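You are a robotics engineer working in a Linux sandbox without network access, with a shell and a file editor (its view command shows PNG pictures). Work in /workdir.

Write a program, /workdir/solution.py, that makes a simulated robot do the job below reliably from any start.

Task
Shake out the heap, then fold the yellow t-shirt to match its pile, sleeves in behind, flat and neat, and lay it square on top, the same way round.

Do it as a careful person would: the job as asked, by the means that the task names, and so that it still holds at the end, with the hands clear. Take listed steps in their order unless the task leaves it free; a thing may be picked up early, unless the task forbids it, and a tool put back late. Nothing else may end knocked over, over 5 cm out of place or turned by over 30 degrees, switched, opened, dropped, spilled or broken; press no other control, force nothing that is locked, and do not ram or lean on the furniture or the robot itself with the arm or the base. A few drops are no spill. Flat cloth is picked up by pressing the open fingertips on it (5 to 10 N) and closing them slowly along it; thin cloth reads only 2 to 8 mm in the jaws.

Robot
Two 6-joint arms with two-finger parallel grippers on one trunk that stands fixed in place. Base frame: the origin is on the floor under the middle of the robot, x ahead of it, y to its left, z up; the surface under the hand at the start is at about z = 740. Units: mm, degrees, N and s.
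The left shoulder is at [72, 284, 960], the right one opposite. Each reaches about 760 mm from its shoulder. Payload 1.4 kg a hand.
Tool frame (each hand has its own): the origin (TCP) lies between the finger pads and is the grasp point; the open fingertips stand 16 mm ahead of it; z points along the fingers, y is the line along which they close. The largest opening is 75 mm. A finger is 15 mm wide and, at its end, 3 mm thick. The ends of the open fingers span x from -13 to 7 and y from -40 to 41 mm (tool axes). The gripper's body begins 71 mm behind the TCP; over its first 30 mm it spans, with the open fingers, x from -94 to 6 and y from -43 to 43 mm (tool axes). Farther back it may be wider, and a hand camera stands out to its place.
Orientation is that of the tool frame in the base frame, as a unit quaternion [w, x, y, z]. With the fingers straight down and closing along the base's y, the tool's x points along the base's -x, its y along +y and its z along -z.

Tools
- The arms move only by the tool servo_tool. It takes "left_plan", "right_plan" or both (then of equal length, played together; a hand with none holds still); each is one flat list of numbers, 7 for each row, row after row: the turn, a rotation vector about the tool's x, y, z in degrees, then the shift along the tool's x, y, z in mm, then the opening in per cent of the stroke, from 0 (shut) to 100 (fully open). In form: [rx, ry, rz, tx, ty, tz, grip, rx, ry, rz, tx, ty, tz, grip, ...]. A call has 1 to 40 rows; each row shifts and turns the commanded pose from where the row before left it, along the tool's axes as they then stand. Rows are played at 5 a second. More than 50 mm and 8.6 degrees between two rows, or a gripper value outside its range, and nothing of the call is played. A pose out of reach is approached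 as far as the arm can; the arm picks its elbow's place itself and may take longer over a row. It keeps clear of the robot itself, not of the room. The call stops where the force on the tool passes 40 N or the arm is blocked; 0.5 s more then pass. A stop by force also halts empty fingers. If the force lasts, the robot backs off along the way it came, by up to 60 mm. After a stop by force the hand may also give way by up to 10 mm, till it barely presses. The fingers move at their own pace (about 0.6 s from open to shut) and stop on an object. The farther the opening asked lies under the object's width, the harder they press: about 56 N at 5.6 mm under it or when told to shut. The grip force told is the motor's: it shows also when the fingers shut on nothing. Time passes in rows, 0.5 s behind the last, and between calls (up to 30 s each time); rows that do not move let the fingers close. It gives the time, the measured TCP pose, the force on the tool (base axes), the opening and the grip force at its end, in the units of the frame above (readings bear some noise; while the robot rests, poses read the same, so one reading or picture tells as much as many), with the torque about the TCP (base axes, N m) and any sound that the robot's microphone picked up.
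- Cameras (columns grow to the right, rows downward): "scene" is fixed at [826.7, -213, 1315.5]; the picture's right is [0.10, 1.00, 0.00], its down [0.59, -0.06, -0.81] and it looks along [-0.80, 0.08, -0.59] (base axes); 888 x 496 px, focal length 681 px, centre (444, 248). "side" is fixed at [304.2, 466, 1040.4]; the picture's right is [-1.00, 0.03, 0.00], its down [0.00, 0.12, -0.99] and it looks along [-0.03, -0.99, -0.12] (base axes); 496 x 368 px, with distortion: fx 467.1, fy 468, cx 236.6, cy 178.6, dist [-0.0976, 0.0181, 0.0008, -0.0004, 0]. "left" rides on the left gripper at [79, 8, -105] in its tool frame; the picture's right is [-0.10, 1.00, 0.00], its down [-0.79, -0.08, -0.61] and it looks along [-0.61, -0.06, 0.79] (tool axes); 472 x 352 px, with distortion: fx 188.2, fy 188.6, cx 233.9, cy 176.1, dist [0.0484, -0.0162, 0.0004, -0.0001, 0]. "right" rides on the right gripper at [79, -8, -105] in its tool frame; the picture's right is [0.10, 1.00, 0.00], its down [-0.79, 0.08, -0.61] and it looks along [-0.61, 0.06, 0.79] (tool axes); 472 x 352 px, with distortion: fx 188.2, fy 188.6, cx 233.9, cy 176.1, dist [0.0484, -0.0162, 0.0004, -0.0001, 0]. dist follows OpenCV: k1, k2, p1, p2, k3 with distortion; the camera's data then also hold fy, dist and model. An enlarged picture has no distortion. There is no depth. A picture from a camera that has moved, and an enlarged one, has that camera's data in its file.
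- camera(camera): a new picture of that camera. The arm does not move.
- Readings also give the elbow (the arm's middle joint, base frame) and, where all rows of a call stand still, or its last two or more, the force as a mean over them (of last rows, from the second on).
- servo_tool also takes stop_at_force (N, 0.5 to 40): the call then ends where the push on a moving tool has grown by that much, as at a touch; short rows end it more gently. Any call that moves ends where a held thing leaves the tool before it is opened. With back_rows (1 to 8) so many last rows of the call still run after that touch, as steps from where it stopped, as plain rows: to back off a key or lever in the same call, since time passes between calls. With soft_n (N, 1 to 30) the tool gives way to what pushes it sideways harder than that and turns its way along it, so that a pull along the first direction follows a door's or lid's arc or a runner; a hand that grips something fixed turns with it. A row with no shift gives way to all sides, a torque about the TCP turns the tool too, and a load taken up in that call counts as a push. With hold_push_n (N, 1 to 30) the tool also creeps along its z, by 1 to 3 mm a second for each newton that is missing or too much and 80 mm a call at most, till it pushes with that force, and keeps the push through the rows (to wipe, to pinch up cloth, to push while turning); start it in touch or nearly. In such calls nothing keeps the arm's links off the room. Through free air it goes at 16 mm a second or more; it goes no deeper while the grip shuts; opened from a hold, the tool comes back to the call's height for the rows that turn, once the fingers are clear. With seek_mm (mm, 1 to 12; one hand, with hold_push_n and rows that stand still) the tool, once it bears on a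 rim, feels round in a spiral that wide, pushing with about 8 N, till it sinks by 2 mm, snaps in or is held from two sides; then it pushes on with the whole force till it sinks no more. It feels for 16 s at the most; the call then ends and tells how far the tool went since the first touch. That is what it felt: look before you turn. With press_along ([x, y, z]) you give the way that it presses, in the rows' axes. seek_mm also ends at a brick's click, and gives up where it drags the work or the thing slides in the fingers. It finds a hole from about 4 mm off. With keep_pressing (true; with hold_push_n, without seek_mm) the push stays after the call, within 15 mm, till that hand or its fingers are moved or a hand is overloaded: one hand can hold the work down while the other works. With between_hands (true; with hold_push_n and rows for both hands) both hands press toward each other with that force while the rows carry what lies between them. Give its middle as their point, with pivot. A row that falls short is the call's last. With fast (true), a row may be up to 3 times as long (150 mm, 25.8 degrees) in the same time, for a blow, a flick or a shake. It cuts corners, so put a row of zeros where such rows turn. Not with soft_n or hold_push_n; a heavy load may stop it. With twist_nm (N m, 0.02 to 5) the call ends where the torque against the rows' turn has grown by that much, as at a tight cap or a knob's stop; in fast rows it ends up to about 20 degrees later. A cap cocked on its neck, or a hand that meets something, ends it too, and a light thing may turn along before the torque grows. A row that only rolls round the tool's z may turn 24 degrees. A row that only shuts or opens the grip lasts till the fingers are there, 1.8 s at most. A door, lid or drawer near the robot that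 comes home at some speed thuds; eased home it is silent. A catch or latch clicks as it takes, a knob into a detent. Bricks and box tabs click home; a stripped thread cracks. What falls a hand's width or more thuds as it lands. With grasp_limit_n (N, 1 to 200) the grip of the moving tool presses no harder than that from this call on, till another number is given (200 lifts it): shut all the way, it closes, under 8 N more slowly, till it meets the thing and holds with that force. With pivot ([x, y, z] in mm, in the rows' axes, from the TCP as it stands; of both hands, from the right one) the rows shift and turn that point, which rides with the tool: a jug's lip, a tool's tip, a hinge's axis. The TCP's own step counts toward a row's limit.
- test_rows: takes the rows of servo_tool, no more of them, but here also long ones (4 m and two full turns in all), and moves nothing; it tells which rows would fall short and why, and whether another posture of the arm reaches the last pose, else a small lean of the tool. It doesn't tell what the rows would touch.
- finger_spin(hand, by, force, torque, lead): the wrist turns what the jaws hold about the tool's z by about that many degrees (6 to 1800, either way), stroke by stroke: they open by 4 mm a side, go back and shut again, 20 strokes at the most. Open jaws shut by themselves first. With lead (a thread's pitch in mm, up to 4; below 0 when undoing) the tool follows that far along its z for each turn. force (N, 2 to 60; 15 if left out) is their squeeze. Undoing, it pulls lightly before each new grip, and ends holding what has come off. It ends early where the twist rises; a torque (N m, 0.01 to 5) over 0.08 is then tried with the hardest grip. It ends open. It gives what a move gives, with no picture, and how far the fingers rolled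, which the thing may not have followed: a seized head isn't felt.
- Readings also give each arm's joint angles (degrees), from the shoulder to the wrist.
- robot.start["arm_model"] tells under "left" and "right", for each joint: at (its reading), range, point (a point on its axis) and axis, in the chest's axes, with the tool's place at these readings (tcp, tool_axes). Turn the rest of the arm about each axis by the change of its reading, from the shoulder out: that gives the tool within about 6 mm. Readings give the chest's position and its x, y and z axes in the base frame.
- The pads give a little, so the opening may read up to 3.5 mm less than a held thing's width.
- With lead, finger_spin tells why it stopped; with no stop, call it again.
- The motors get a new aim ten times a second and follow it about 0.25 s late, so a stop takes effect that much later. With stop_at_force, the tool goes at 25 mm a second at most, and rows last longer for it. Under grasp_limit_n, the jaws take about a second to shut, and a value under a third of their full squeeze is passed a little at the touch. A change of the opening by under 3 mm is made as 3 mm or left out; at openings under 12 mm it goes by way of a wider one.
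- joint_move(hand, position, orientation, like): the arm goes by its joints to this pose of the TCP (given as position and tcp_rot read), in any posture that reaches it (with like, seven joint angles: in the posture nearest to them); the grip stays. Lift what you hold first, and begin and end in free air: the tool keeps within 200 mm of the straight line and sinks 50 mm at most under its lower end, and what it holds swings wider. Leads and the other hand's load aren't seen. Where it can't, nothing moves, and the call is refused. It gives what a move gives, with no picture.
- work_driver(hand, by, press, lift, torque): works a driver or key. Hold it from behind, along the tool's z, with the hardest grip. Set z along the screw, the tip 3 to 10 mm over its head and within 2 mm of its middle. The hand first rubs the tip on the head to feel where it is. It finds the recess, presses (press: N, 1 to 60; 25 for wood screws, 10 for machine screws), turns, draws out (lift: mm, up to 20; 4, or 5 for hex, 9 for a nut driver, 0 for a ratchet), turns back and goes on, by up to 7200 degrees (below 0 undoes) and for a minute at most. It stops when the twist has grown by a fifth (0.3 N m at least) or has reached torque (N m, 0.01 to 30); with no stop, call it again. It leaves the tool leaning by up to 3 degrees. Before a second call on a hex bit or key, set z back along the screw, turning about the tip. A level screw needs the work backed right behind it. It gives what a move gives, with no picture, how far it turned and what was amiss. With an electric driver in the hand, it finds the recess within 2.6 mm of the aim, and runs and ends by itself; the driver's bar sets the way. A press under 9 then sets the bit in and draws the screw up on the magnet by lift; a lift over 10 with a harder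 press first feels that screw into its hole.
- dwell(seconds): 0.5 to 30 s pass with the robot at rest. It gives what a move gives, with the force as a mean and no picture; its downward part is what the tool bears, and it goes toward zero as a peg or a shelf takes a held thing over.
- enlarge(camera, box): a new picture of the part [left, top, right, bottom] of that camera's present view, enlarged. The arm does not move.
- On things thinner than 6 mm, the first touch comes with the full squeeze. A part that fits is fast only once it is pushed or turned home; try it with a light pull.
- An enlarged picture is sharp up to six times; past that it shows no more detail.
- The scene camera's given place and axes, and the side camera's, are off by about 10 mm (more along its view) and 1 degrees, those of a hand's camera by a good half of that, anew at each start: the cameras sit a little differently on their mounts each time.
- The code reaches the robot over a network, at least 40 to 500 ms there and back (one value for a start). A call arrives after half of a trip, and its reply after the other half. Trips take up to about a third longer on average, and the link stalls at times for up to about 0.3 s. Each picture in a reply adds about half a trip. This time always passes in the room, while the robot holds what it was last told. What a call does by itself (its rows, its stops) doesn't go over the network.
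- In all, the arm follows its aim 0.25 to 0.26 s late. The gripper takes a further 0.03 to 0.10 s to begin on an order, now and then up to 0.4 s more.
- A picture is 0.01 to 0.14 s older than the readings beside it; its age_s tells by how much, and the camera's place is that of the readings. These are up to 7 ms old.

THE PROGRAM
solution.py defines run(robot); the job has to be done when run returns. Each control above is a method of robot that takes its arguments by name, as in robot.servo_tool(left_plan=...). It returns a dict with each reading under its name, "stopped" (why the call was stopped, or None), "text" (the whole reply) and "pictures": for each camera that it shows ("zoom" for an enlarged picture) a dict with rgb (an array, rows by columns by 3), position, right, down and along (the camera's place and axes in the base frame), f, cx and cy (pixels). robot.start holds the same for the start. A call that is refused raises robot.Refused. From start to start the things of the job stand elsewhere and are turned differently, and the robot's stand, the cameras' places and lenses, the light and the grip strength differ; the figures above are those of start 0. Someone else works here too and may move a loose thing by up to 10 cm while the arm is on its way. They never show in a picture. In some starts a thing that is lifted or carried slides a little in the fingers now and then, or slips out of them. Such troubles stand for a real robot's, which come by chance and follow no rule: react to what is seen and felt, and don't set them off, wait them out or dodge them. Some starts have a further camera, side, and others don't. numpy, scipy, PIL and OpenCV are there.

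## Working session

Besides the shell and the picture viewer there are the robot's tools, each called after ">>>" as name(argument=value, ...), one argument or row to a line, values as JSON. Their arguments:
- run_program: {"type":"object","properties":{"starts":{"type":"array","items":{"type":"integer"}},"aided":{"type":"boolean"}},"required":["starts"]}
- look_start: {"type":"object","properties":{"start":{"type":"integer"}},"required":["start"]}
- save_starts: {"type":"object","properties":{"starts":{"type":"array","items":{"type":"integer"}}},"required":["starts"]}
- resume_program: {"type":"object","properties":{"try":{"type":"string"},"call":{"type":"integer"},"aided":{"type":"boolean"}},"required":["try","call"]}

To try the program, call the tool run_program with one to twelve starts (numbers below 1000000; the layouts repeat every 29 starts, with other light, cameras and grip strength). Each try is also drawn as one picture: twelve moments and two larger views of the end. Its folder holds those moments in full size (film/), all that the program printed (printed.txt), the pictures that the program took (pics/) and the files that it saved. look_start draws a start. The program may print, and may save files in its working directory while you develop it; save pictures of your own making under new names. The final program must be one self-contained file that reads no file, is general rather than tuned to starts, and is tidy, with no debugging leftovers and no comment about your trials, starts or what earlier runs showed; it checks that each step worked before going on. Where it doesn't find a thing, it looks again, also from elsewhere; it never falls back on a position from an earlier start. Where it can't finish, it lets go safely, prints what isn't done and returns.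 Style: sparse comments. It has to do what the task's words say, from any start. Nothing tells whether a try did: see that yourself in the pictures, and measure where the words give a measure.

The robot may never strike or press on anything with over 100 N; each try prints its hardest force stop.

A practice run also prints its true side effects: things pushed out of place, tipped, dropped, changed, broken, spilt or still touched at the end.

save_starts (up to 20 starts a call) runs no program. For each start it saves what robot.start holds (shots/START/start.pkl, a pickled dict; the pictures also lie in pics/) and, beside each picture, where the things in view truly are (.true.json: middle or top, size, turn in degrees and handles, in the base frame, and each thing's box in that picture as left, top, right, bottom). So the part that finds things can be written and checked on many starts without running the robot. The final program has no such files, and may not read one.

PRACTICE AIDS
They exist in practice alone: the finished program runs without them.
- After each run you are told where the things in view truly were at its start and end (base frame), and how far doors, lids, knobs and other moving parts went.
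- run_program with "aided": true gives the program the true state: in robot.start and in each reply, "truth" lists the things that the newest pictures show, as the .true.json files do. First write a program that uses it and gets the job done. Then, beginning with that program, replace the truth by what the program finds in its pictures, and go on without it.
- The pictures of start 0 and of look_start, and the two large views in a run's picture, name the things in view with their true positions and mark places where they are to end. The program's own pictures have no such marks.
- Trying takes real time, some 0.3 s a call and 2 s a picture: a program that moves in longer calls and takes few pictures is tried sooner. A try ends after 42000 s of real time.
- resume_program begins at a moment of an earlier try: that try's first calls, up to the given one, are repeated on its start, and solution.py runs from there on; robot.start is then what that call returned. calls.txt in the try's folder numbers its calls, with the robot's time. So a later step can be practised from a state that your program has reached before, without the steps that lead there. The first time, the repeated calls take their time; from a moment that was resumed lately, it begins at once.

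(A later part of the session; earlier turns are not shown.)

```bash
cd /workdir/dev; ls; cat e50.py; wc -l p_*.py; ls ../runs | tail -5
```

```text
M10.pkl
M13.pkl
M19.pkl
M21.pkl
M27.pkl
M28.pkl
MM10.pkl
MM13.pkl
MM19.pkl
MM21.pkl
MM27.pkl
MM28.pkl
X10.pkl
X19.pkl
X21.pkl
ba.py
ba2.py
dv.py
e1.py
e10.py
e11.py
e12.py
e14.py
e15.py
e16.py
e17.py
e2.py
e21.py
e22.py
e23.py
e24.py
e25.py
e26.py
e28.py
e29.py
e3.py
e31.py
e32.py
e33.py
e34.py
e35.py
e37.py
e38.py
e39.py
e4.py
e40.py
e41.py
e42.py
e43.py
e45.py
e46.py
e47.py
e48.py
e5.py
e50.py
fake.py
fakeviews.json
kin.py
ld.py
lib0.py
mcache.pkl
mk.py
mo.py
newcal.pkl
old
p_geo.py
p_job.py
p_rig.py
p_see.py
pics.py
piles.pkl
probe.pkl
sc.py
sh.py
st.py
t.py
t_bench.py
t_cal.py
t_cal2.py
t_col.py
t_fit.py
t_gap.py
t_guard.py
t_lay.py
t_meas.py
t_newcal.py
t_pile.py
t_seg.py
t_tri.py
t_tri2.py
t_tri3.py
t_tri4.py
t_view.py
two.py
vis.py


def run(robot):
    g, more = begin(robot)
    g.level = 41.0
    home, pile = unbox(more["home"]), unbox(more["pile"])
    see = lambda xy, turn=0: boxed(g, "pile", xy, g.level) if not FAKE else pile.moved(xy, turn)
    g.draw_pile(pile, T(230, 475))
    pile = see(T(230, 475))
    turn = wrap(heading(-g.along) - heading(pile.collar))
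    pile = see(g.swing_pile(pile, turn, g.along), turn)
    g.draw_pile(pile, T(235, 470))
    pile = see(T(235, 470))
    pack = boxed(g, "pack", T(-25, 471), 22, -g.along)
    checkpoint(g, home=home.__dict__, pile=pile.__dict__, pack=pack.__dict__)
    if FAKE:
        pack = pile.moved(T(-25, 471), 0)
        pack.mask = inside([pack.place(a * 90, b * 98) for a, b in ((1, 1), (1, -1), (-1, -1), (-1, 1))])
    g.mask, g.cloth = pack.mask, GRID[pack.mask]
    g.draw_onto(pack, pile)
    boxed(g, "stack", pile.middle, 55, pile.collar)
    checkpoint(g, home=home.__dict__, pile=pile.__dict__, pack=pack.__dict__)
    if FAKE:
        pile = see(g.swing_pile(pile, pile.turn_to(home), g.into), pile.turn_to(home))
        g.push_pile(pile, home)
  281 p_geo.py
  456 p_job.py
  171 p_rig.py
  238 p_see.py
 1146 total
045_start3
046_start3
047_start3
048_start3
049_start3
```

```bash
cd /workdir/dev; cat p_job.py
```

```text
# ---------------------------------------------------------------- handling cloth

def tool_axes(closing, tilt=(0.0, 0.0)):
    """Fingers down and closing along a heading, then tilted by a horizontal vector of degrees."""
    return turned(np.r_[-left_of(tilt), 0]) @ rot(UP, closing - 90) @ rot(Y, 180)


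Grip = namedtuple("Grip", "xy normal tolerance turn", defaults=(30.0, 0.0))


GYRATION = 90.0


class Hands(Rig):
    shift = {}

    def level_poses(self, hand, p, closings):
        """Poses at p with both fingertips level, for each closing heading and tilt, and how awkward each one is."""
        closing, tilt = (a.ravel() for a in np.meshgrid(closings, np.arange(-64, 65, 4.0), indexing="ij"))
        R = rot(UP, closing - 90) @ rot(Y, 180 - tilt)
        p = p + np.outer(7.5 * np.abs(np.sin(np.radians(tilt))), UP)
        roll = inverse(hand, p, R)[0][5]
        good = reachable(hand, p, R, self.front) & (slack(hand, p - 20 * UP, R) > 3) & (slack(hand, p + 50 * UP, R) > 3) & (abs(roll) < 104)
        cost = (tilt / 35) ** 2 + (roll / 200) ** 2 + (np.maximum(BEAM + 70 - (p + R @ BULK[0])[:, 0], 0) / 30) ** 2
        return p, R, closing, roll, np.where(good, cost, np.inf)

    def pinch_axes(self, hand, grip, beside):
        """A level pose that closes along the grip's normal or near it, with room to turn and clear of the other hand."""
        p, R, closing, roll, cost = self.level_poses(hand, at(grip.xy), heading(grip.normal) + np.arange(0, 360, 7.5))
        cost += (wrap(closing - heading(grip.normal), 180) / grip.tolerance) ** 2 + (np.maximum(abs(roll - grip.turn) - 105, 0) / 30) ** 2
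        for k in np.argsort(cost)[:np.isfinite(cost).sum()]:
            if not beside or gap({**beside, hand: (p[k], R[k])}) > CLEARANCE + 22:
                return p[k], R[k]
        raise OutOfReach("the cloth lies out of reach")

    def bite(self, p, R, normal, scoop, deeper):
        """The pose, the opening and the shift to where the fingertips meet. One of them stays, so that no cloth is dragged."""
        way = R[:2, 1] * np.sign(R[:2, 1] @ normal + 1e-6)
        if not scoop:
            return p - np.r_[normal * deeper, 0], R, 30.0, -way * 13 * min(1.0, 2 * way @ normal)
        steps = np.arange(0, 56, 2.0)
        rims = [steps[np.r_[sample(grown(self.mask, 4), p[:2] + side * np.outer(steps[:-1], way)) < 0.5, True].argmax()] for side in (1, -1)]
        if sum(rims) <= 60:
            return p + np.r_[way * (rims[0] - rims[1]) / 2 - normal * deeper, 0], R, sum(rims) + 10, np.zeros(2)
        way, outer, inner = way * np.sign(rims[1] - rims[0] + 1), min(*rims, 32) + 4 - deeper, scoop + deeper
        tilted = rot(np.r_[left_of(way), 0], 9 - deeper / 2) @ R
        return p + np.r_[way * (outer - inner) / 2, 3], tilted, outer + inner, -way * (outer + inner - 5) / 2

    def approach(self, poses, grips, above):
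        paths = {}
        for h, (p, stance) in poses.items():
            now = self.target(h)[0]
            paths[h] = [(np.r_[now[:2], max(now[2], p[2] + 90)], None, None), (p + 90 * UP, stance, grips[h]), (p + above * UP, None, None)]
        self.go(speed=75, turn=16, **paths)

    def aim(self, hand, p, height):
        """The command that brings the hovering hand over p, by its own camera and its tracking error."""
        shift, agreement = misplacement(self.view(hand), self.colour, self.mask, p[:2], height)
        lag, self.shift[hand] = self.position(hand) - self.target(hand)[0], shift
        self.note("aim", hand, shift, agreement, lag)
        if agreement < 0.6:
            raise Failed("the cloth is not where it was seen")
        return p + np.r_[shift - lag[:2], 0]

    def depth(self, hand, p, extra):
        """How far below a surface the hand is commanded so as to press on it: the arm is softer the farther it reaches."""
        return np.interp(np.linalg.norm((p - BASE[hand])[:2]), [220, 350, 700], [4, 9 + extra, 24 + extra])

    def pressing(self, hand, p, depth):
        """The command that presses at p; a stretched arm would slide outward."""
        out = (p - BASE[hand])[:2]
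        return p - depth * np.r_[unit(out) * np.interp(np.linalg.norm(out), [420, 560, 700], [0.1, 0.5, 0.7]), 1]

    def press(self, points, extra=0.0):
        """Sets the fingertips down until the soft arm gives way, and tells how deep each hand is then commanded."""
        depth = {h: self.depth(h, p, extra) for h, p in points.items()}
        paths = {h: [(p + 8 * UP, None, None), (self.pressing(h, p, depth[h]), None, None, 3)] for h, p in points.items()}
        for _ in range(4):
            self.go(speed=18, **paths)
            short = [h for h in points if self.position(h)[2] - self.target(h)[0][2] < 11 and self.force(h)[2] < 12]
            if not short:
                break
            depth.update({h: 1.2 * depth[h] + 4 for h in short})
            paths = {h: [(self.pressing(h, p, depth[h]), None, None, 2)] for h, p in points.items()}
        return depth

    def pinch(self, scoop=0, **grips):
        """Takes the cloth, with one fingertip beyond its edge and one scoop mm farther in. A hand that misses bites deeper."""
        chosen = {}
        for h, grip in grips.items():
            chosen[h] = self.pinch_axes(h, grip, chosen)
        empty = list(grips)
        for deeper in (0, 7, 14):
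            self.close_on({h: self.bite(*chosen[h], unit(grips[h].normal), scoop, deeper) for h in empty}, scoop > 0)
            empty = [h for h in grips if not self.holding(h)]
            if not empty:
                return
        raise Failed("the fingers did not catch the cloth")

    def close_on(self, bites, layered):
        width = {h: opening / 0.75 for h, (_, _, opening, _) in bites.items()}
        meet = {h: np.r_[shift, 0] for h, (*_, shift) in bites.items()}
        self.approach({h: (p, stance_of(h, p, R)) for h, (p, R, *_) in bites.items()}, width, 34 if layered else 28)
        points = {h: self.aim(h, p, 8 if layered else 3) for h, (p, *_) in bites.items()}
        depth = self.press(points, 3 * layered)
        self.note("pressed", *points)
        lead = {h: layered * abs(left_of((p - BASE[h])[:2]) @ unit(meet[h][:2]) / 600) ** 2 for h, p in points.items()}
        steps = ((0.35, 0.6, 0), (0.7, 1, 2), (1, 0.8, 0), (1, 0.3, 3))
        self.go(**{h: [(self.pressing(h, p + meet[h] * (k + ahead * lead[h]), depth[h] + sink), None, width[h] * max(0, 1 - 1.2 * k))
                       for k, ahead, sink in steps] for h, p in points.items()})
        self.note("closed", *points)
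        self.go(**{h: [(p + meet[h] + 12 * UP, None, 0)] for h, p in points.items()})
        self.note("pinched", *points)

    def holding(self, *hands):
        return all(self.opening(h) > 0.6 for h in hands)

    def tilted(self, hand, p, tilt, turn=0.0):
        """The stance at p that keeps the present closing heading, turned, and tilts the fingers."""
        return stance_of(hand, p, tool_axes(self.closing(hand) + turn, tilt))

    def let_go(self, width=36, **away):
        """Opens a little and draws the fingers off, each hand its given way, and up."""
        steps = ((2, 0, 0.6), (4, 1, 1), (12, 6, 1), (24, 22, 1), (36, 70, 1))
        self.go(**{h: [(self.target(h)[0] + np.r_[way * a, b], None, width * c) for a, b, c in steps] for h, way in away.items()})

    def closing(self, hand):
        R = axes_of(hand, *self.target(hand))
        upright = turned(np.degrees(np.arccos(-R[2, 2])) * unit(np.cross(R[:, 2], -UP))) @ R
        return heading(upright[:2, 1])

    def upright(self, hand, p, closing, most=20):
        """A stance with the fingers down; the left hand leans away from the right arm when it comes near."""
        stance = stance_of(hand, p, tool_axes(closing))
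        if hand == "right":
            return stance
        return 30, np.interp(p[:2] @ self.along, [-40, 100], [-25, 0]), np.clip(stance[2], -30, most)

    def pair(self, points, turn=0.0):
        """Poses for both hands close together, leaning apart as far as they must."""
        inward = unit((points["left"] - points["right"])[:2])
        for lean in range(0, 40, 4):
            stances = {"left": np.add(self.upright("left", points["left"], self.closing("left") + turn, 100), (lean, 0, 0)),
                       "right": self.tilted("right", points["right"], inward * lean, turn)}
            poses = {h: within_reach(h, points[h], stances[h], self.front) for h in BASE}
            if gap({h: (p, axes_of(h, p, stance)) for h, (p, stance) in poses.items()}) > CLEARANCE + 16:
                break
        return {h: (*pose, None) for h, pose in poses.items()}

    def take_line(self):
        """Notes how far apart the hands hold the cloth and how they stand to the line between them."""
        line = (self.position("right") - self.position("left"))[:2]
        self.apart = np.linalg.norm(line)
        self.twist = {h: self.closing(h) - heading(line) for h in BASE}

    def line(self, left, back, height):
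        """Both hands holding the cloth square to back, the left one over left."""
        across = -left_of(back)
        points = {"left": at(left, height), "right": at(left + across * self.apart, height)}
        return {h: (p, self.upright(h, p, heading(across) + self.twist[h]), None) for h, p in points.items()}

    def both(self, rows):
        return {h: [row[h] for row in rows] for h in BASE}

    def span(self):
        return np.linalg.norm(self.position("left") - self.position("right"))

    def stretch(self, middle, back, height, step):
        """Draws the hands apart until the cloth holds them back."""
        while self.apart < 520:
            self.apart += step
            self.go(**self.both([self.line(middle + left_of(back) * self.apart / 2, back, height)]))
            deficit = np.linalg.norm(self.target("left")[0] - self.target("right")[0]) - self.span()
            self.note("stretch", self.apart, self.span())
            if deficit > 16 or not self.holding(*BASE):
                break
        self.apart = self.span() + 2

    def lane(self, inset, back):
        """Where the middle of the held edge comes to lie: as far from the pile as the arms and the clutter allow."""
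        for u in range(-140, 80, 15):
            middle = self.along * u + self.into * (self.edge + inset)
            left = middle + left_of(back) * self.apart / 2
            room = np.linspace(middle + left_of(back) * 150, middle - left_of(back) * 230, 40) - back * 45
            rows = [self.line(left + back * 200, back, 170), self.line(left + back * 40, back, 30), self.line(left, back, 5)]
            if not sample(self.clutter, room).any() and np.allclose(within_reach("left", *rows[-1]["left"][:2], self.front)[0], at(left, 5)):
                if self.possible(**self.both(rows)):
                    return middle
        raise Failed("there is no room to lay the shirt out")

    def shake_and_lay(self, inset, angle, step):
        """Lifts what both hands hold, stretches and shakes it, and draws it out over the table."""
        back, drop = toward(heading(self.along) - angle), HEM[1]
        self.take_line()
        now = {h: self.target(h)[0] for h in BASE}
        over = self.along * 230 + self.into * (self.edge + inset + 20)
        shift = np.r_[(over - (now["left"] + now["right"])[:2] / 2) * 0.3, 140]
        row = lambda middle, height: self.line(middle + left_of(back) * self.apart / 2, back, height)
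        self.go(speed=55, **self.both([{h: (now[h] + shift, None, None) for h in BASE}, row(over, drop + 40)]))
        self.stretch(over, back, drop + 40, step)
        self.note("hung", *BASE)
        if not self.holding(*BASE):
            raise Failed("the shirt slipped out of the fingers")
        self.go(speed=140, turn=20, **self.both([row(over, drop + 120), row(over, drop + 25)] * 2 + [row(over, drop + 50)]))
        end = self.lane(inset, back)
        drop = np.interp(self.apart, [300, 400], [drop, drop - 70])
        start = end + back * (drop + 65)
        self.note("lane", end, self.apart)
        self.go(speed=25, **self.both([row(start, drop + 50)]))
        self.go(speed=42, **self.both([row(start - back * 12, drop - 50), row(end + back * drop * 0.6, drop * 0.42),
                                       row(end + back * 50, 28), row(end, 6)]))
        self.note("laid", *BASE)
        held = self.holding(*BASE)
        self.let_go(left=left_of(back), right=-back * 0.5)
        self.clear_left()
        return held

    def clear_left(self):
        p = self.target("left")[0]
        self.go(speed=90, turn=18, left=[(0.5 * (p + PARKED["left"]) + 30 * UP, (25, 0, 0), None), (PARKED["left"], (10, 0, 0), 100)])

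    def survey(self, xy, near=-190, far=170):
        """Views from above of the table around xy."""
        head, radius = radial("right", xy), np.linalg.norm(xy - BASE["right"][:2])
        radii = np.clip(np.linspace(radius + near + 30, radius + far - 110, 3 if far - near > 300 else 2), 220, 500)
        now = self.target("right")[0]
        if now[2] < TABLE + 100:
            self.go(right=[(now + 90 * UP, None, None)])
        return [self.look("right", polar("right", head, r, 1000), (0, 0, 0)) for r in radii]

    def turn_over(self, outward, goal, arch):
        """Carries the edge in the right hand over to goal in an arch, turning the hand as the cloth turns."""
        start = self.position("right")[:2]
        turn = np.clip(-2 * wrap(self.closing("right") - heading(outward), 180), -60, 60)
        height = arch * np.linalg.norm(goal - start) / 2
        points = [at(start + (goal - start) * (1 - np.cos(a)) / 2, 13 + max(0, height - 10) * np.sin(a)) for a in np.radians([40, 70, 100, 130, 160, 180])]
        self.go(speed=35, turn=14, right=[(p, self.tilted("right", p, outward * 40 * k, turn * k), None) for p, k in zip(points, (0.1, 0.3, 0.55, 0.8, 1, 1))])
        held = self.holding("right")
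        self.note("folded", "right")
        self.let_go(right=-outward)
        return held

    def fold_hem_corner(self, shape, sign):
        outward, local = sign * shape.across, shape.local(self.cloth) * [sign, 1]
        xy = extreme(self.cloth[(local[:, 1] > 280) & (local[:, 0] > 60)], outward + 0.8 * shape.down, 28)
        self.note("corner", uv(xy), shape.local(xy))
        self.pinch(11, right=Grip(xy, unit(outward + 0.25 * shape.down), 30))
        across, down = shape.local(self.position("right")[:2] - self.shift["right"]) * [sign, 1]
        self.note("held at", across, down)
        return self.turn_over(outward, shape.place((sign * (2 * 91 - across), down - 8)) + self.shift["right"], 1.0)

    def fold_sleeve(self, shape, sign):
        """Takes a sleeve by its tip and turns it in, together with the side of the body."""
        outward, local = sign * shape.across, shape.local(self.cloth) * [sign, 1]
        normal = unit(outward - 0.17 * shape.down)
        xy = extreme(self.cloth[(local[:, 1] < 215) & (local[:, 0] > 110)], normal, 28)
        self.note("sleeve", uv(xy), shape.local(xy))
        self.pinch(11, right=Grip(xy, normal, 35))
        across, down = shape.local(self.position("right")[:2] - self.shift["right"]) * [sign, 1]
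        self.note("held at", across, down)
        return self.turn_over(outward, shape.place((sign * (2 * 90 - across), down + 2)) + self.shift["right"], 0.8)

    def fold_sides(self, shape):
        far = np.sign(shape.across @ self.into)
        for sign in (far, -far):
            overhang = self.edge + 26 - shape.place((sign * 230, 100)) @ self.into
            if overhang > 5:
                chest, turn = shape.place((sign * 60, 115)), np.degrees((overhang + 12) / 270) * np.sign(shape.across @ -self.into)
                self.slide(chest, chest + far * shape.across * (overhang + 12), turn)
                self.look_at_shirt("slid")
                shape = refit(Shape(shape.neck + self.into * overhang * 1.4, toward(heading(shape.down) + turn)), self.mask, sign)
            self.fold_hem_corner(shape, sign)
            self.look_at_shirt("corner")
            self.fold_sleeve(shape, sign)
            self.look_at_shirt("side")
            shape = refit(shape, self.mask, -sign) if sign == far else shape
        return Box(self.mask, -shape.down)

    def look_at_shirt(self, tag):
        self.see_shirt(self.survey(self.middle))

    def fold_in_half(self, strip):
        """Turns the collar end of the strip over onto its hem end."""
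        down, far = -strip.collar, strip.across * np.sign(strip.across @ self.into)
        out = {"left": -far, "right": far}
        self.pinch(14, **{h: Grip(extreme(self.cloth, out[h] - down, 26), 0.3 * out[h] - down) for h in BASE})
        first = {h: self.position(h)[:2] for h in BASE}
        tips = {h: [extreme(self.cloth, out[h] + side * down, 26) + self.shift[h] for side in (-1, 1)] for h in BASE}
        aside = np.mean([(hem - shoulder) @ far for shoulder, hem in tips.values()])
        way = {h: down * ((shoulder + hem - 2 * first[h]) @ down + 4) + far * aside for h, (shoulder, hem) in tips.items()}
        rows = []
        for a in np.radians([35, 65, 95, 125, 150, 168, 180]):
            points = {h: at(first[h] + way[h] * (1 - np.cos(a)) / 2, 18 + (0.37 * way[h] @ down - 18) * np.sin(a)) for h in BASE}
            rows.append(self.pair(points))
        self.go(speed=36, **self.both(rows))
        self.note("halved", *BASE)
        held = self.holding(*BASE)
        self.let_go(**{h: unit(down + 0.6 * out[h]) for h in BASE})
        self.clear_left()
        return held

    def draw_onto(self, pack, pile):
        """Takes the folded shirt by the ends of its fold and draws it up over the pile's collar edge, low so that it stays shut."""
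        near = pack.across * np.sign(pack.across @ -self.into)
        out = {"left": near, "right": -near}
        self.pinch(10, **{h: Grip(extreme(self.cloth, out[h] - pack.collar, 30) - 4 * out[h], 0.15 * out[h] - pack.collar, 20) for h in BASE})
        local = {h: np.array([pack.across, pack.collar]) @ (self.position(h)[:2] - self.shift[h] + 5 * out[h] - pack.middle) for h in BASE}
        self.note("held at", local["left"], local["right"])
        rows, travel = [], np.linalg.norm(pile.middle - pack.middle)
        for short, height in ((travel - 12, 10), (215, 45), (150, 58), (80, 48), (30, 30), (-4, 14)):
            box = pack.between(pile, min(1.0, (travel - short) / (travel - 100)))
            box.middle = box.middle + (short - (box.middle - pile.middle) @ pile.collar) * pile.collar
            rows.append(self.pair({h: at(box.place(*local[h]) + self.shift[h], self.level + height) for h in BASE}, pack.turn_to(box)))
        self.go(speed=20, **self.both(rows))
        self.note("laid", *BASE)
        held = self.holding(*BASE)
        self.let_go(**{h: unit(0.4 * out[h] - pile.collar) for h in BASE})
        self.clear_left()
        return held

    def slide(self, start, goal, turn, height=4.0, extra=3.0):
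        """Presses the open fingertips on cloth and slides it over the table, turning it."""
        closings = np.arange(0, 360, 5.0)
        steps = [self.level_poses("right", at(start + (goal - start) * k, height), closings + turn * k) for k in np.linspace(0, 1, 7)]
        costs = np.array([cost.reshape(len(closings), -1) for *_, cost in steps])
        rolls = np.take_along_axis(np.array([step[3] for step in steps]).reshape(costs.shape), costs.argmin(2)[..., None], 2)[..., 0]
        totals = costs.min(2).sum(0) + np.where(np.abs(np.diff(rolls, axis=0)).max(0) > 90, np.inf, 0)
        if np.isinf(totals.min()):
            raise OutOfReach("the cloth cannot be slid that far")
        picks = totals.argmin() * costs.shape[2] + costs[:, totals.argmin()].argmin(1)
        poses = [(p[k], stance_of("right", p[k], R[k])) for (p, R, *_), k in zip(steps, picks)]
        self.approach({"right": poses[0]}, {"right": 100}, 30)
        lag = np.r_[(self.position("right") - self.target("right")[0])[:2], 0]
        depth = self.press({"right": poses[0][0] - lag}, extra)["right"]
        self.note("pressed", "right")
        depths = depth * np.array([self.depth("right", p, extra) for p, _ in poses]) / self.depth("right", poses[0][0], extra)
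        self.go(speed=22, turn=8, right=[(self.pressing("right", p, d), stance, None) for (p, stance), d in zip(poses[1:], depths[1:])])
        self.go(right=[(self.target("right")[0] + np.r_[goal - self.position("right")[:2], 0], None, None)])
        self.note("slid", "right")
        self.go(right=[(at(goal, height + 15), None, None), (at(goal, height + 90), None, None)])

    def shove(self, box, goal, height):
        """Slides folded cloth toward goal, going a little too far because it lags behind the fingers."""
        way = goal.middle - box.middle
        self.slide(box.middle, goal.middle + 0.08 * way + 4 * unit(way), 1.12 * box.turn_to(goal), height)

    def inspect(self, xy):
        """Two views of a small thing, from its left and from its right."""
        distance = np.linalg.norm(xy - BASE["right"][:2])
        radius, spread = np.clip(distance - 70, 240, 510), np.degrees(85 / distance)
        lean = np.interp(distance, [580, 760], [0, 22])
        self.rise("right")
        return [self.look("right", polar("right", radial("right", xy) + side * spread, radius, 1000), (lean, 0, 0)) for side in (-1, 1)]

    def rise(self, hand):
        now = self.target(hand)[0]
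        if now[2] < TABLE + 110:
            self.go(**{hand: [(at(now, 150), None, None)]})

    def draw_pile(self, pile, goal):
        """Draws the pile to goal by the flat of a finger, pressing hard enough for all its shirts to come along."""
        out = pile.middle - BASE["right"][:2]
        lever = -unit(out) * np.clip(np.linalg.norm(out) - 660, 20, 58)
        start, end = at(pile.middle + lever, self.level), at(goal + lever, self.level)
        self.rise("right")
        self.go(right=[(start + 80 * UP, (58, 0, 90), 0), (start + 16 * UP, None, None)])
        self.press({"right": start}, 34)
        self.note("on pile", "right")
        way = end - start
        end = at(self.position("right"), self.level) + way
        self.go(speed=16, right=[(self.target("right")[0] + way, None, None)])
        self.go(speed=16, right=[(self.target("right")[0] + (end - self.position("right")) * [1, 1, 0], None, None)])
        self.note("drawn", "right")
        self.go(right=[(end + 12 * UP, None, None), (end + 110 * UP, (30, 0, 45), 100)])

    def shunt(self, points, grip):
        """Pushes with the fingertips along the table, through points with the way they face, then backs off."""
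        def pose(xy, facing, short, height):
            p, out = at(xy - short * facing, height), xy - BASE["right"][:2]
            tilt = facing * np.interp(np.linalg.norm(out), [450, 680], [30, 50]) if grip else 32 * facing + 8 * unit(out)
            return p, stance_of("right", p, tool_axes(heading(facing if grip else out) + 90, tilt)), grip

        self.rise("right")
        self.go(right=[pose(*points[0], 45, 120), pose(*points[0], 26, 30)])
        self.go(speed=16, right=[pose(*points[0], 24, 6)])
        lag = (self.position("right") - self.target("right")[0])
        self.note("behind", "right")
        self.go(speed=14, turn=5, right=[pose(xy - lag[:2], facing, 0, 7 - lag[2]) for xy, facing in points])
        self.note("pushed", "right")
        self.go(right=[pose(*points[-1], 35, 12), pose(*points[-1], 70, 60), pose(*points[-1], 90, 150)])

    def swing_pile(self, pile, turn, inward):
        """Turns the pile by pushing near the end of the side that faces most nearly against inward."""
        sides = [(s * pile.across, *pile.size) for s in (1, -1)] + [(s * pile.collar, *pile.size[::-1]) for s in (1, -1)]
        normal, depth, length = max(sides, key=lambda side: side[0] @ inward)
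        lever, points = length / 2 - 16, []
        for done in np.linspace(0, turn, 8):
            middle = pile.middle + GYRATION ** 2 / lever * 2 * np.sin(np.radians(abs(done) / 2)) * toward(heading(normal) + done / 2)
            facing = toward(heading(normal) + done)
            points.append((middle - (depth / 2 + 10) * facing - np.sign(turn) * lever * left_of(facing), facing))
        self.shunt(points, 0)
        return middle

    def push_pile(self, pile, goal):
        """Pushes the pile toward goal like a barrow, with both fingertips on a side or about a corner."""
        way, wanted = goal.middle - pile.middle, pile.turn_to(goal)
        most = np.degrees(np.linalg.norm(way) / 300)
        plans = []
        for spot in np.array([(a, b) for a in (-1, 0, 1) for b in (-1, 0, 1) if a or b]):
            for turn in np.linspace(-most, most, 21):
                facing = heading(-spot @ [pile.across, pile.collar])
                slip, askew = wrap(heading(way) - facing - turn / 2), wrap(facing + turn - radial("right", goal.middle))
                plans.append(((slip / 10) ** 2 + ((turn - wanted) / 12) ** 2 + (askew / 30) ** 4, spot, turn, facing, np.clip(slip, -13, 13)))
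        _, spot, turn, facing, slip = min(plans, key=lambda plan: plan[0])
        points, length = [], max(way @ toward(facing + turn / 2 + slip), 0)
        for k in np.linspace(0, 1, 5):
            box = pile.moved(pile.middle + k * length * toward(facing + k * turn / 2 + slip), k * turn)
            points.append((box.place(*spot * box.size / 2) + (24 if spot.all() else -10) * toward(facing + k * turn), toward(facing + k * turn)))
        self.note("push", spot, turn, slip, length)
        self.shunt(points, 100)
        return box.middle

    def learn_bench(self, views):
        self.colour = table_colour(views)
        top = TopView(views, self.colour)
        self.front = front_edge(pieces(grown(grown(top.surely_table, -4), 4))[0])
        self.into, self.along, self.edge = self.front[:2], left_of(self.front[:2]), self.front[2]
        raised = TopView(views, self.colour, 30)
        boxes = [(Box(m, self.into), m) for m in pieces(raised.cloth, 12000) if (raised.yellow & m).sum() > 0.7 * m.sum()]
        if len(boxes) < 2:
            raise Failed("the heap and the pile were not both found")
        self.pile, pile = max(boxes, key=lambda b: b[0].fill + (raised.blue & b[1]).sum() * 1e-3)
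        self.level = 41.0
        heap = next(m for _, m in boxes if m is not pile)
        self.middle = GRID[heap].mean(0)
        self.clutter = grown(grown(~top.table & (top.quality > 0.2) & (GRID @ self.into > self.edge + 50) & ~grown(heap, 45), -6), 6)

    def see_shirt(self, views):
        self.top = TopView(views, self.colour, 4)
        found = pieces(self.top.cloth & ~grown(self.clutter, 10), 8000)
        if not found:
            raise Failed("the shirt is not to be seen")
        self.mask = min(found, key=lambda m: np.linalg.norm(GRID[m] - self.middle, axis=1).min())
        self.middle = GRID[self.mask].mean(0)
        self.cloth = GRID[self.mask & (GRID @ self.into > self.edge + 6)]

    def corner(self, direction):
        return extreme(self.cloth, direction)

    def pinch_both(self, left, right, outward):
        self.pinch(left=Grip(left, toward(radial("left", left) + 90), 25), right=Grip(right, outward, 45, -40))

    def note(self, *what):
        pass
```

>>> resume_program(
  try="049_start3",
  call=212,
  aided=true,
)

```text
start 3: the program crashed; ended at 306 s after 36 calls; force stops 0; side effects: tee pile was pushed out of place; tee is still touched; picture: runs/050_start3/film.png
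truly, at the start (base frame, mm): yellow t-shirt middle [398.0, -245.0, 773.0], its own corners (two of the hem, then the upper outer ends) [[473.0, -299.0, 750.0], [434.0, -225.0, 741.0], [389.0, -142.0, 745.0], [367.0, -335.0, 741.0]], the middle of its top edge [311.0, -214.0, 745.0], 21% lying open; steel pot middle [198.0, -467.0, 768.0], turned 135.0 degrees; door middle [475.0, 546.0, 999.0], turned to 0.0 degrees (shut 0.0, open 100.0); brass sieve middle [136.0, -508.0, 764.0], turned 135.0 degrees; door lever middle [679.0, 342.0, 1021.0], turned to -0.0 degrees (shut 0.0, open 40.0); splash ring middle [98.0, -567.0, 747.0], turned 135.0 degrees; washer lid middle [19.0, -589.0, 750.0], turned 135.0 degrees; wooden caddy middle [251.0, -675.0, 756.0], turned -135.0 degrees
truly, at the end (base frame, mm): yellow t-shirt middle [317.0, -349.0, 752.0], its own corners (two of the hem, then the upper outer ends) [[299.0, -448.0, 748.0], [218.0, -345.0, 749.0], [317.0, -392.0, 745.0], [274.0, -337.0, 750.0]], the middle of its top edge [263.0, -432.0, 742.0], 28% lying open; folded yellow t-shirt middle [455.0, -181.0, 770.0], turned -155.0 degrees; folded yellow t-shirt middle [449.0, -172.0, 750.0], turned -155.0 degrees; steel pot middle [198.0, -467.0, 768.0], turned 135.0 degrees; brass sieve middle [136.0, -508.0, 764.0], turned 135.0 degrees; wooden caddy middle [251.0, -675.0, 756.0], turned -135.0 degrees; splash ring middle [98.0, -567.0, 747.0], turned 135.0 degrees
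truly, parts that move: door turns from 0 (shut) to 100 (open) degrees: 0 at the start, 0 to 0 on the way, 0 at the end; door lever turns from 0 (shut) to 40 (open) degrees: -0 at the start, -0 to -0 on the way, -0 at the end
Traceback (most recent call last):
  File "solution.py", line 1382, in run
    g.draw_onto(pack, pile)
    ~~~~~~~~~~~^^^^^^^^^^^^
  File "solution.py", line 1006, in draw_onto
    self.go(speed=20, **self.both(rows))
    ~~~~~~~^^^^^^^^^^^^^^^^^^^^^^^^^^^^^
  File "solution.py", line 408, in go
    rows, poses = self.rows(paths, speed, turn)
                  ~~~~~~~~~^^^^^^^^^^^^^^^^^^^^
  File "solution.py", line 386, in rows
    raise Stopped("the arms would come too close")
<run_path>.Stopped: the arms would come too close
```

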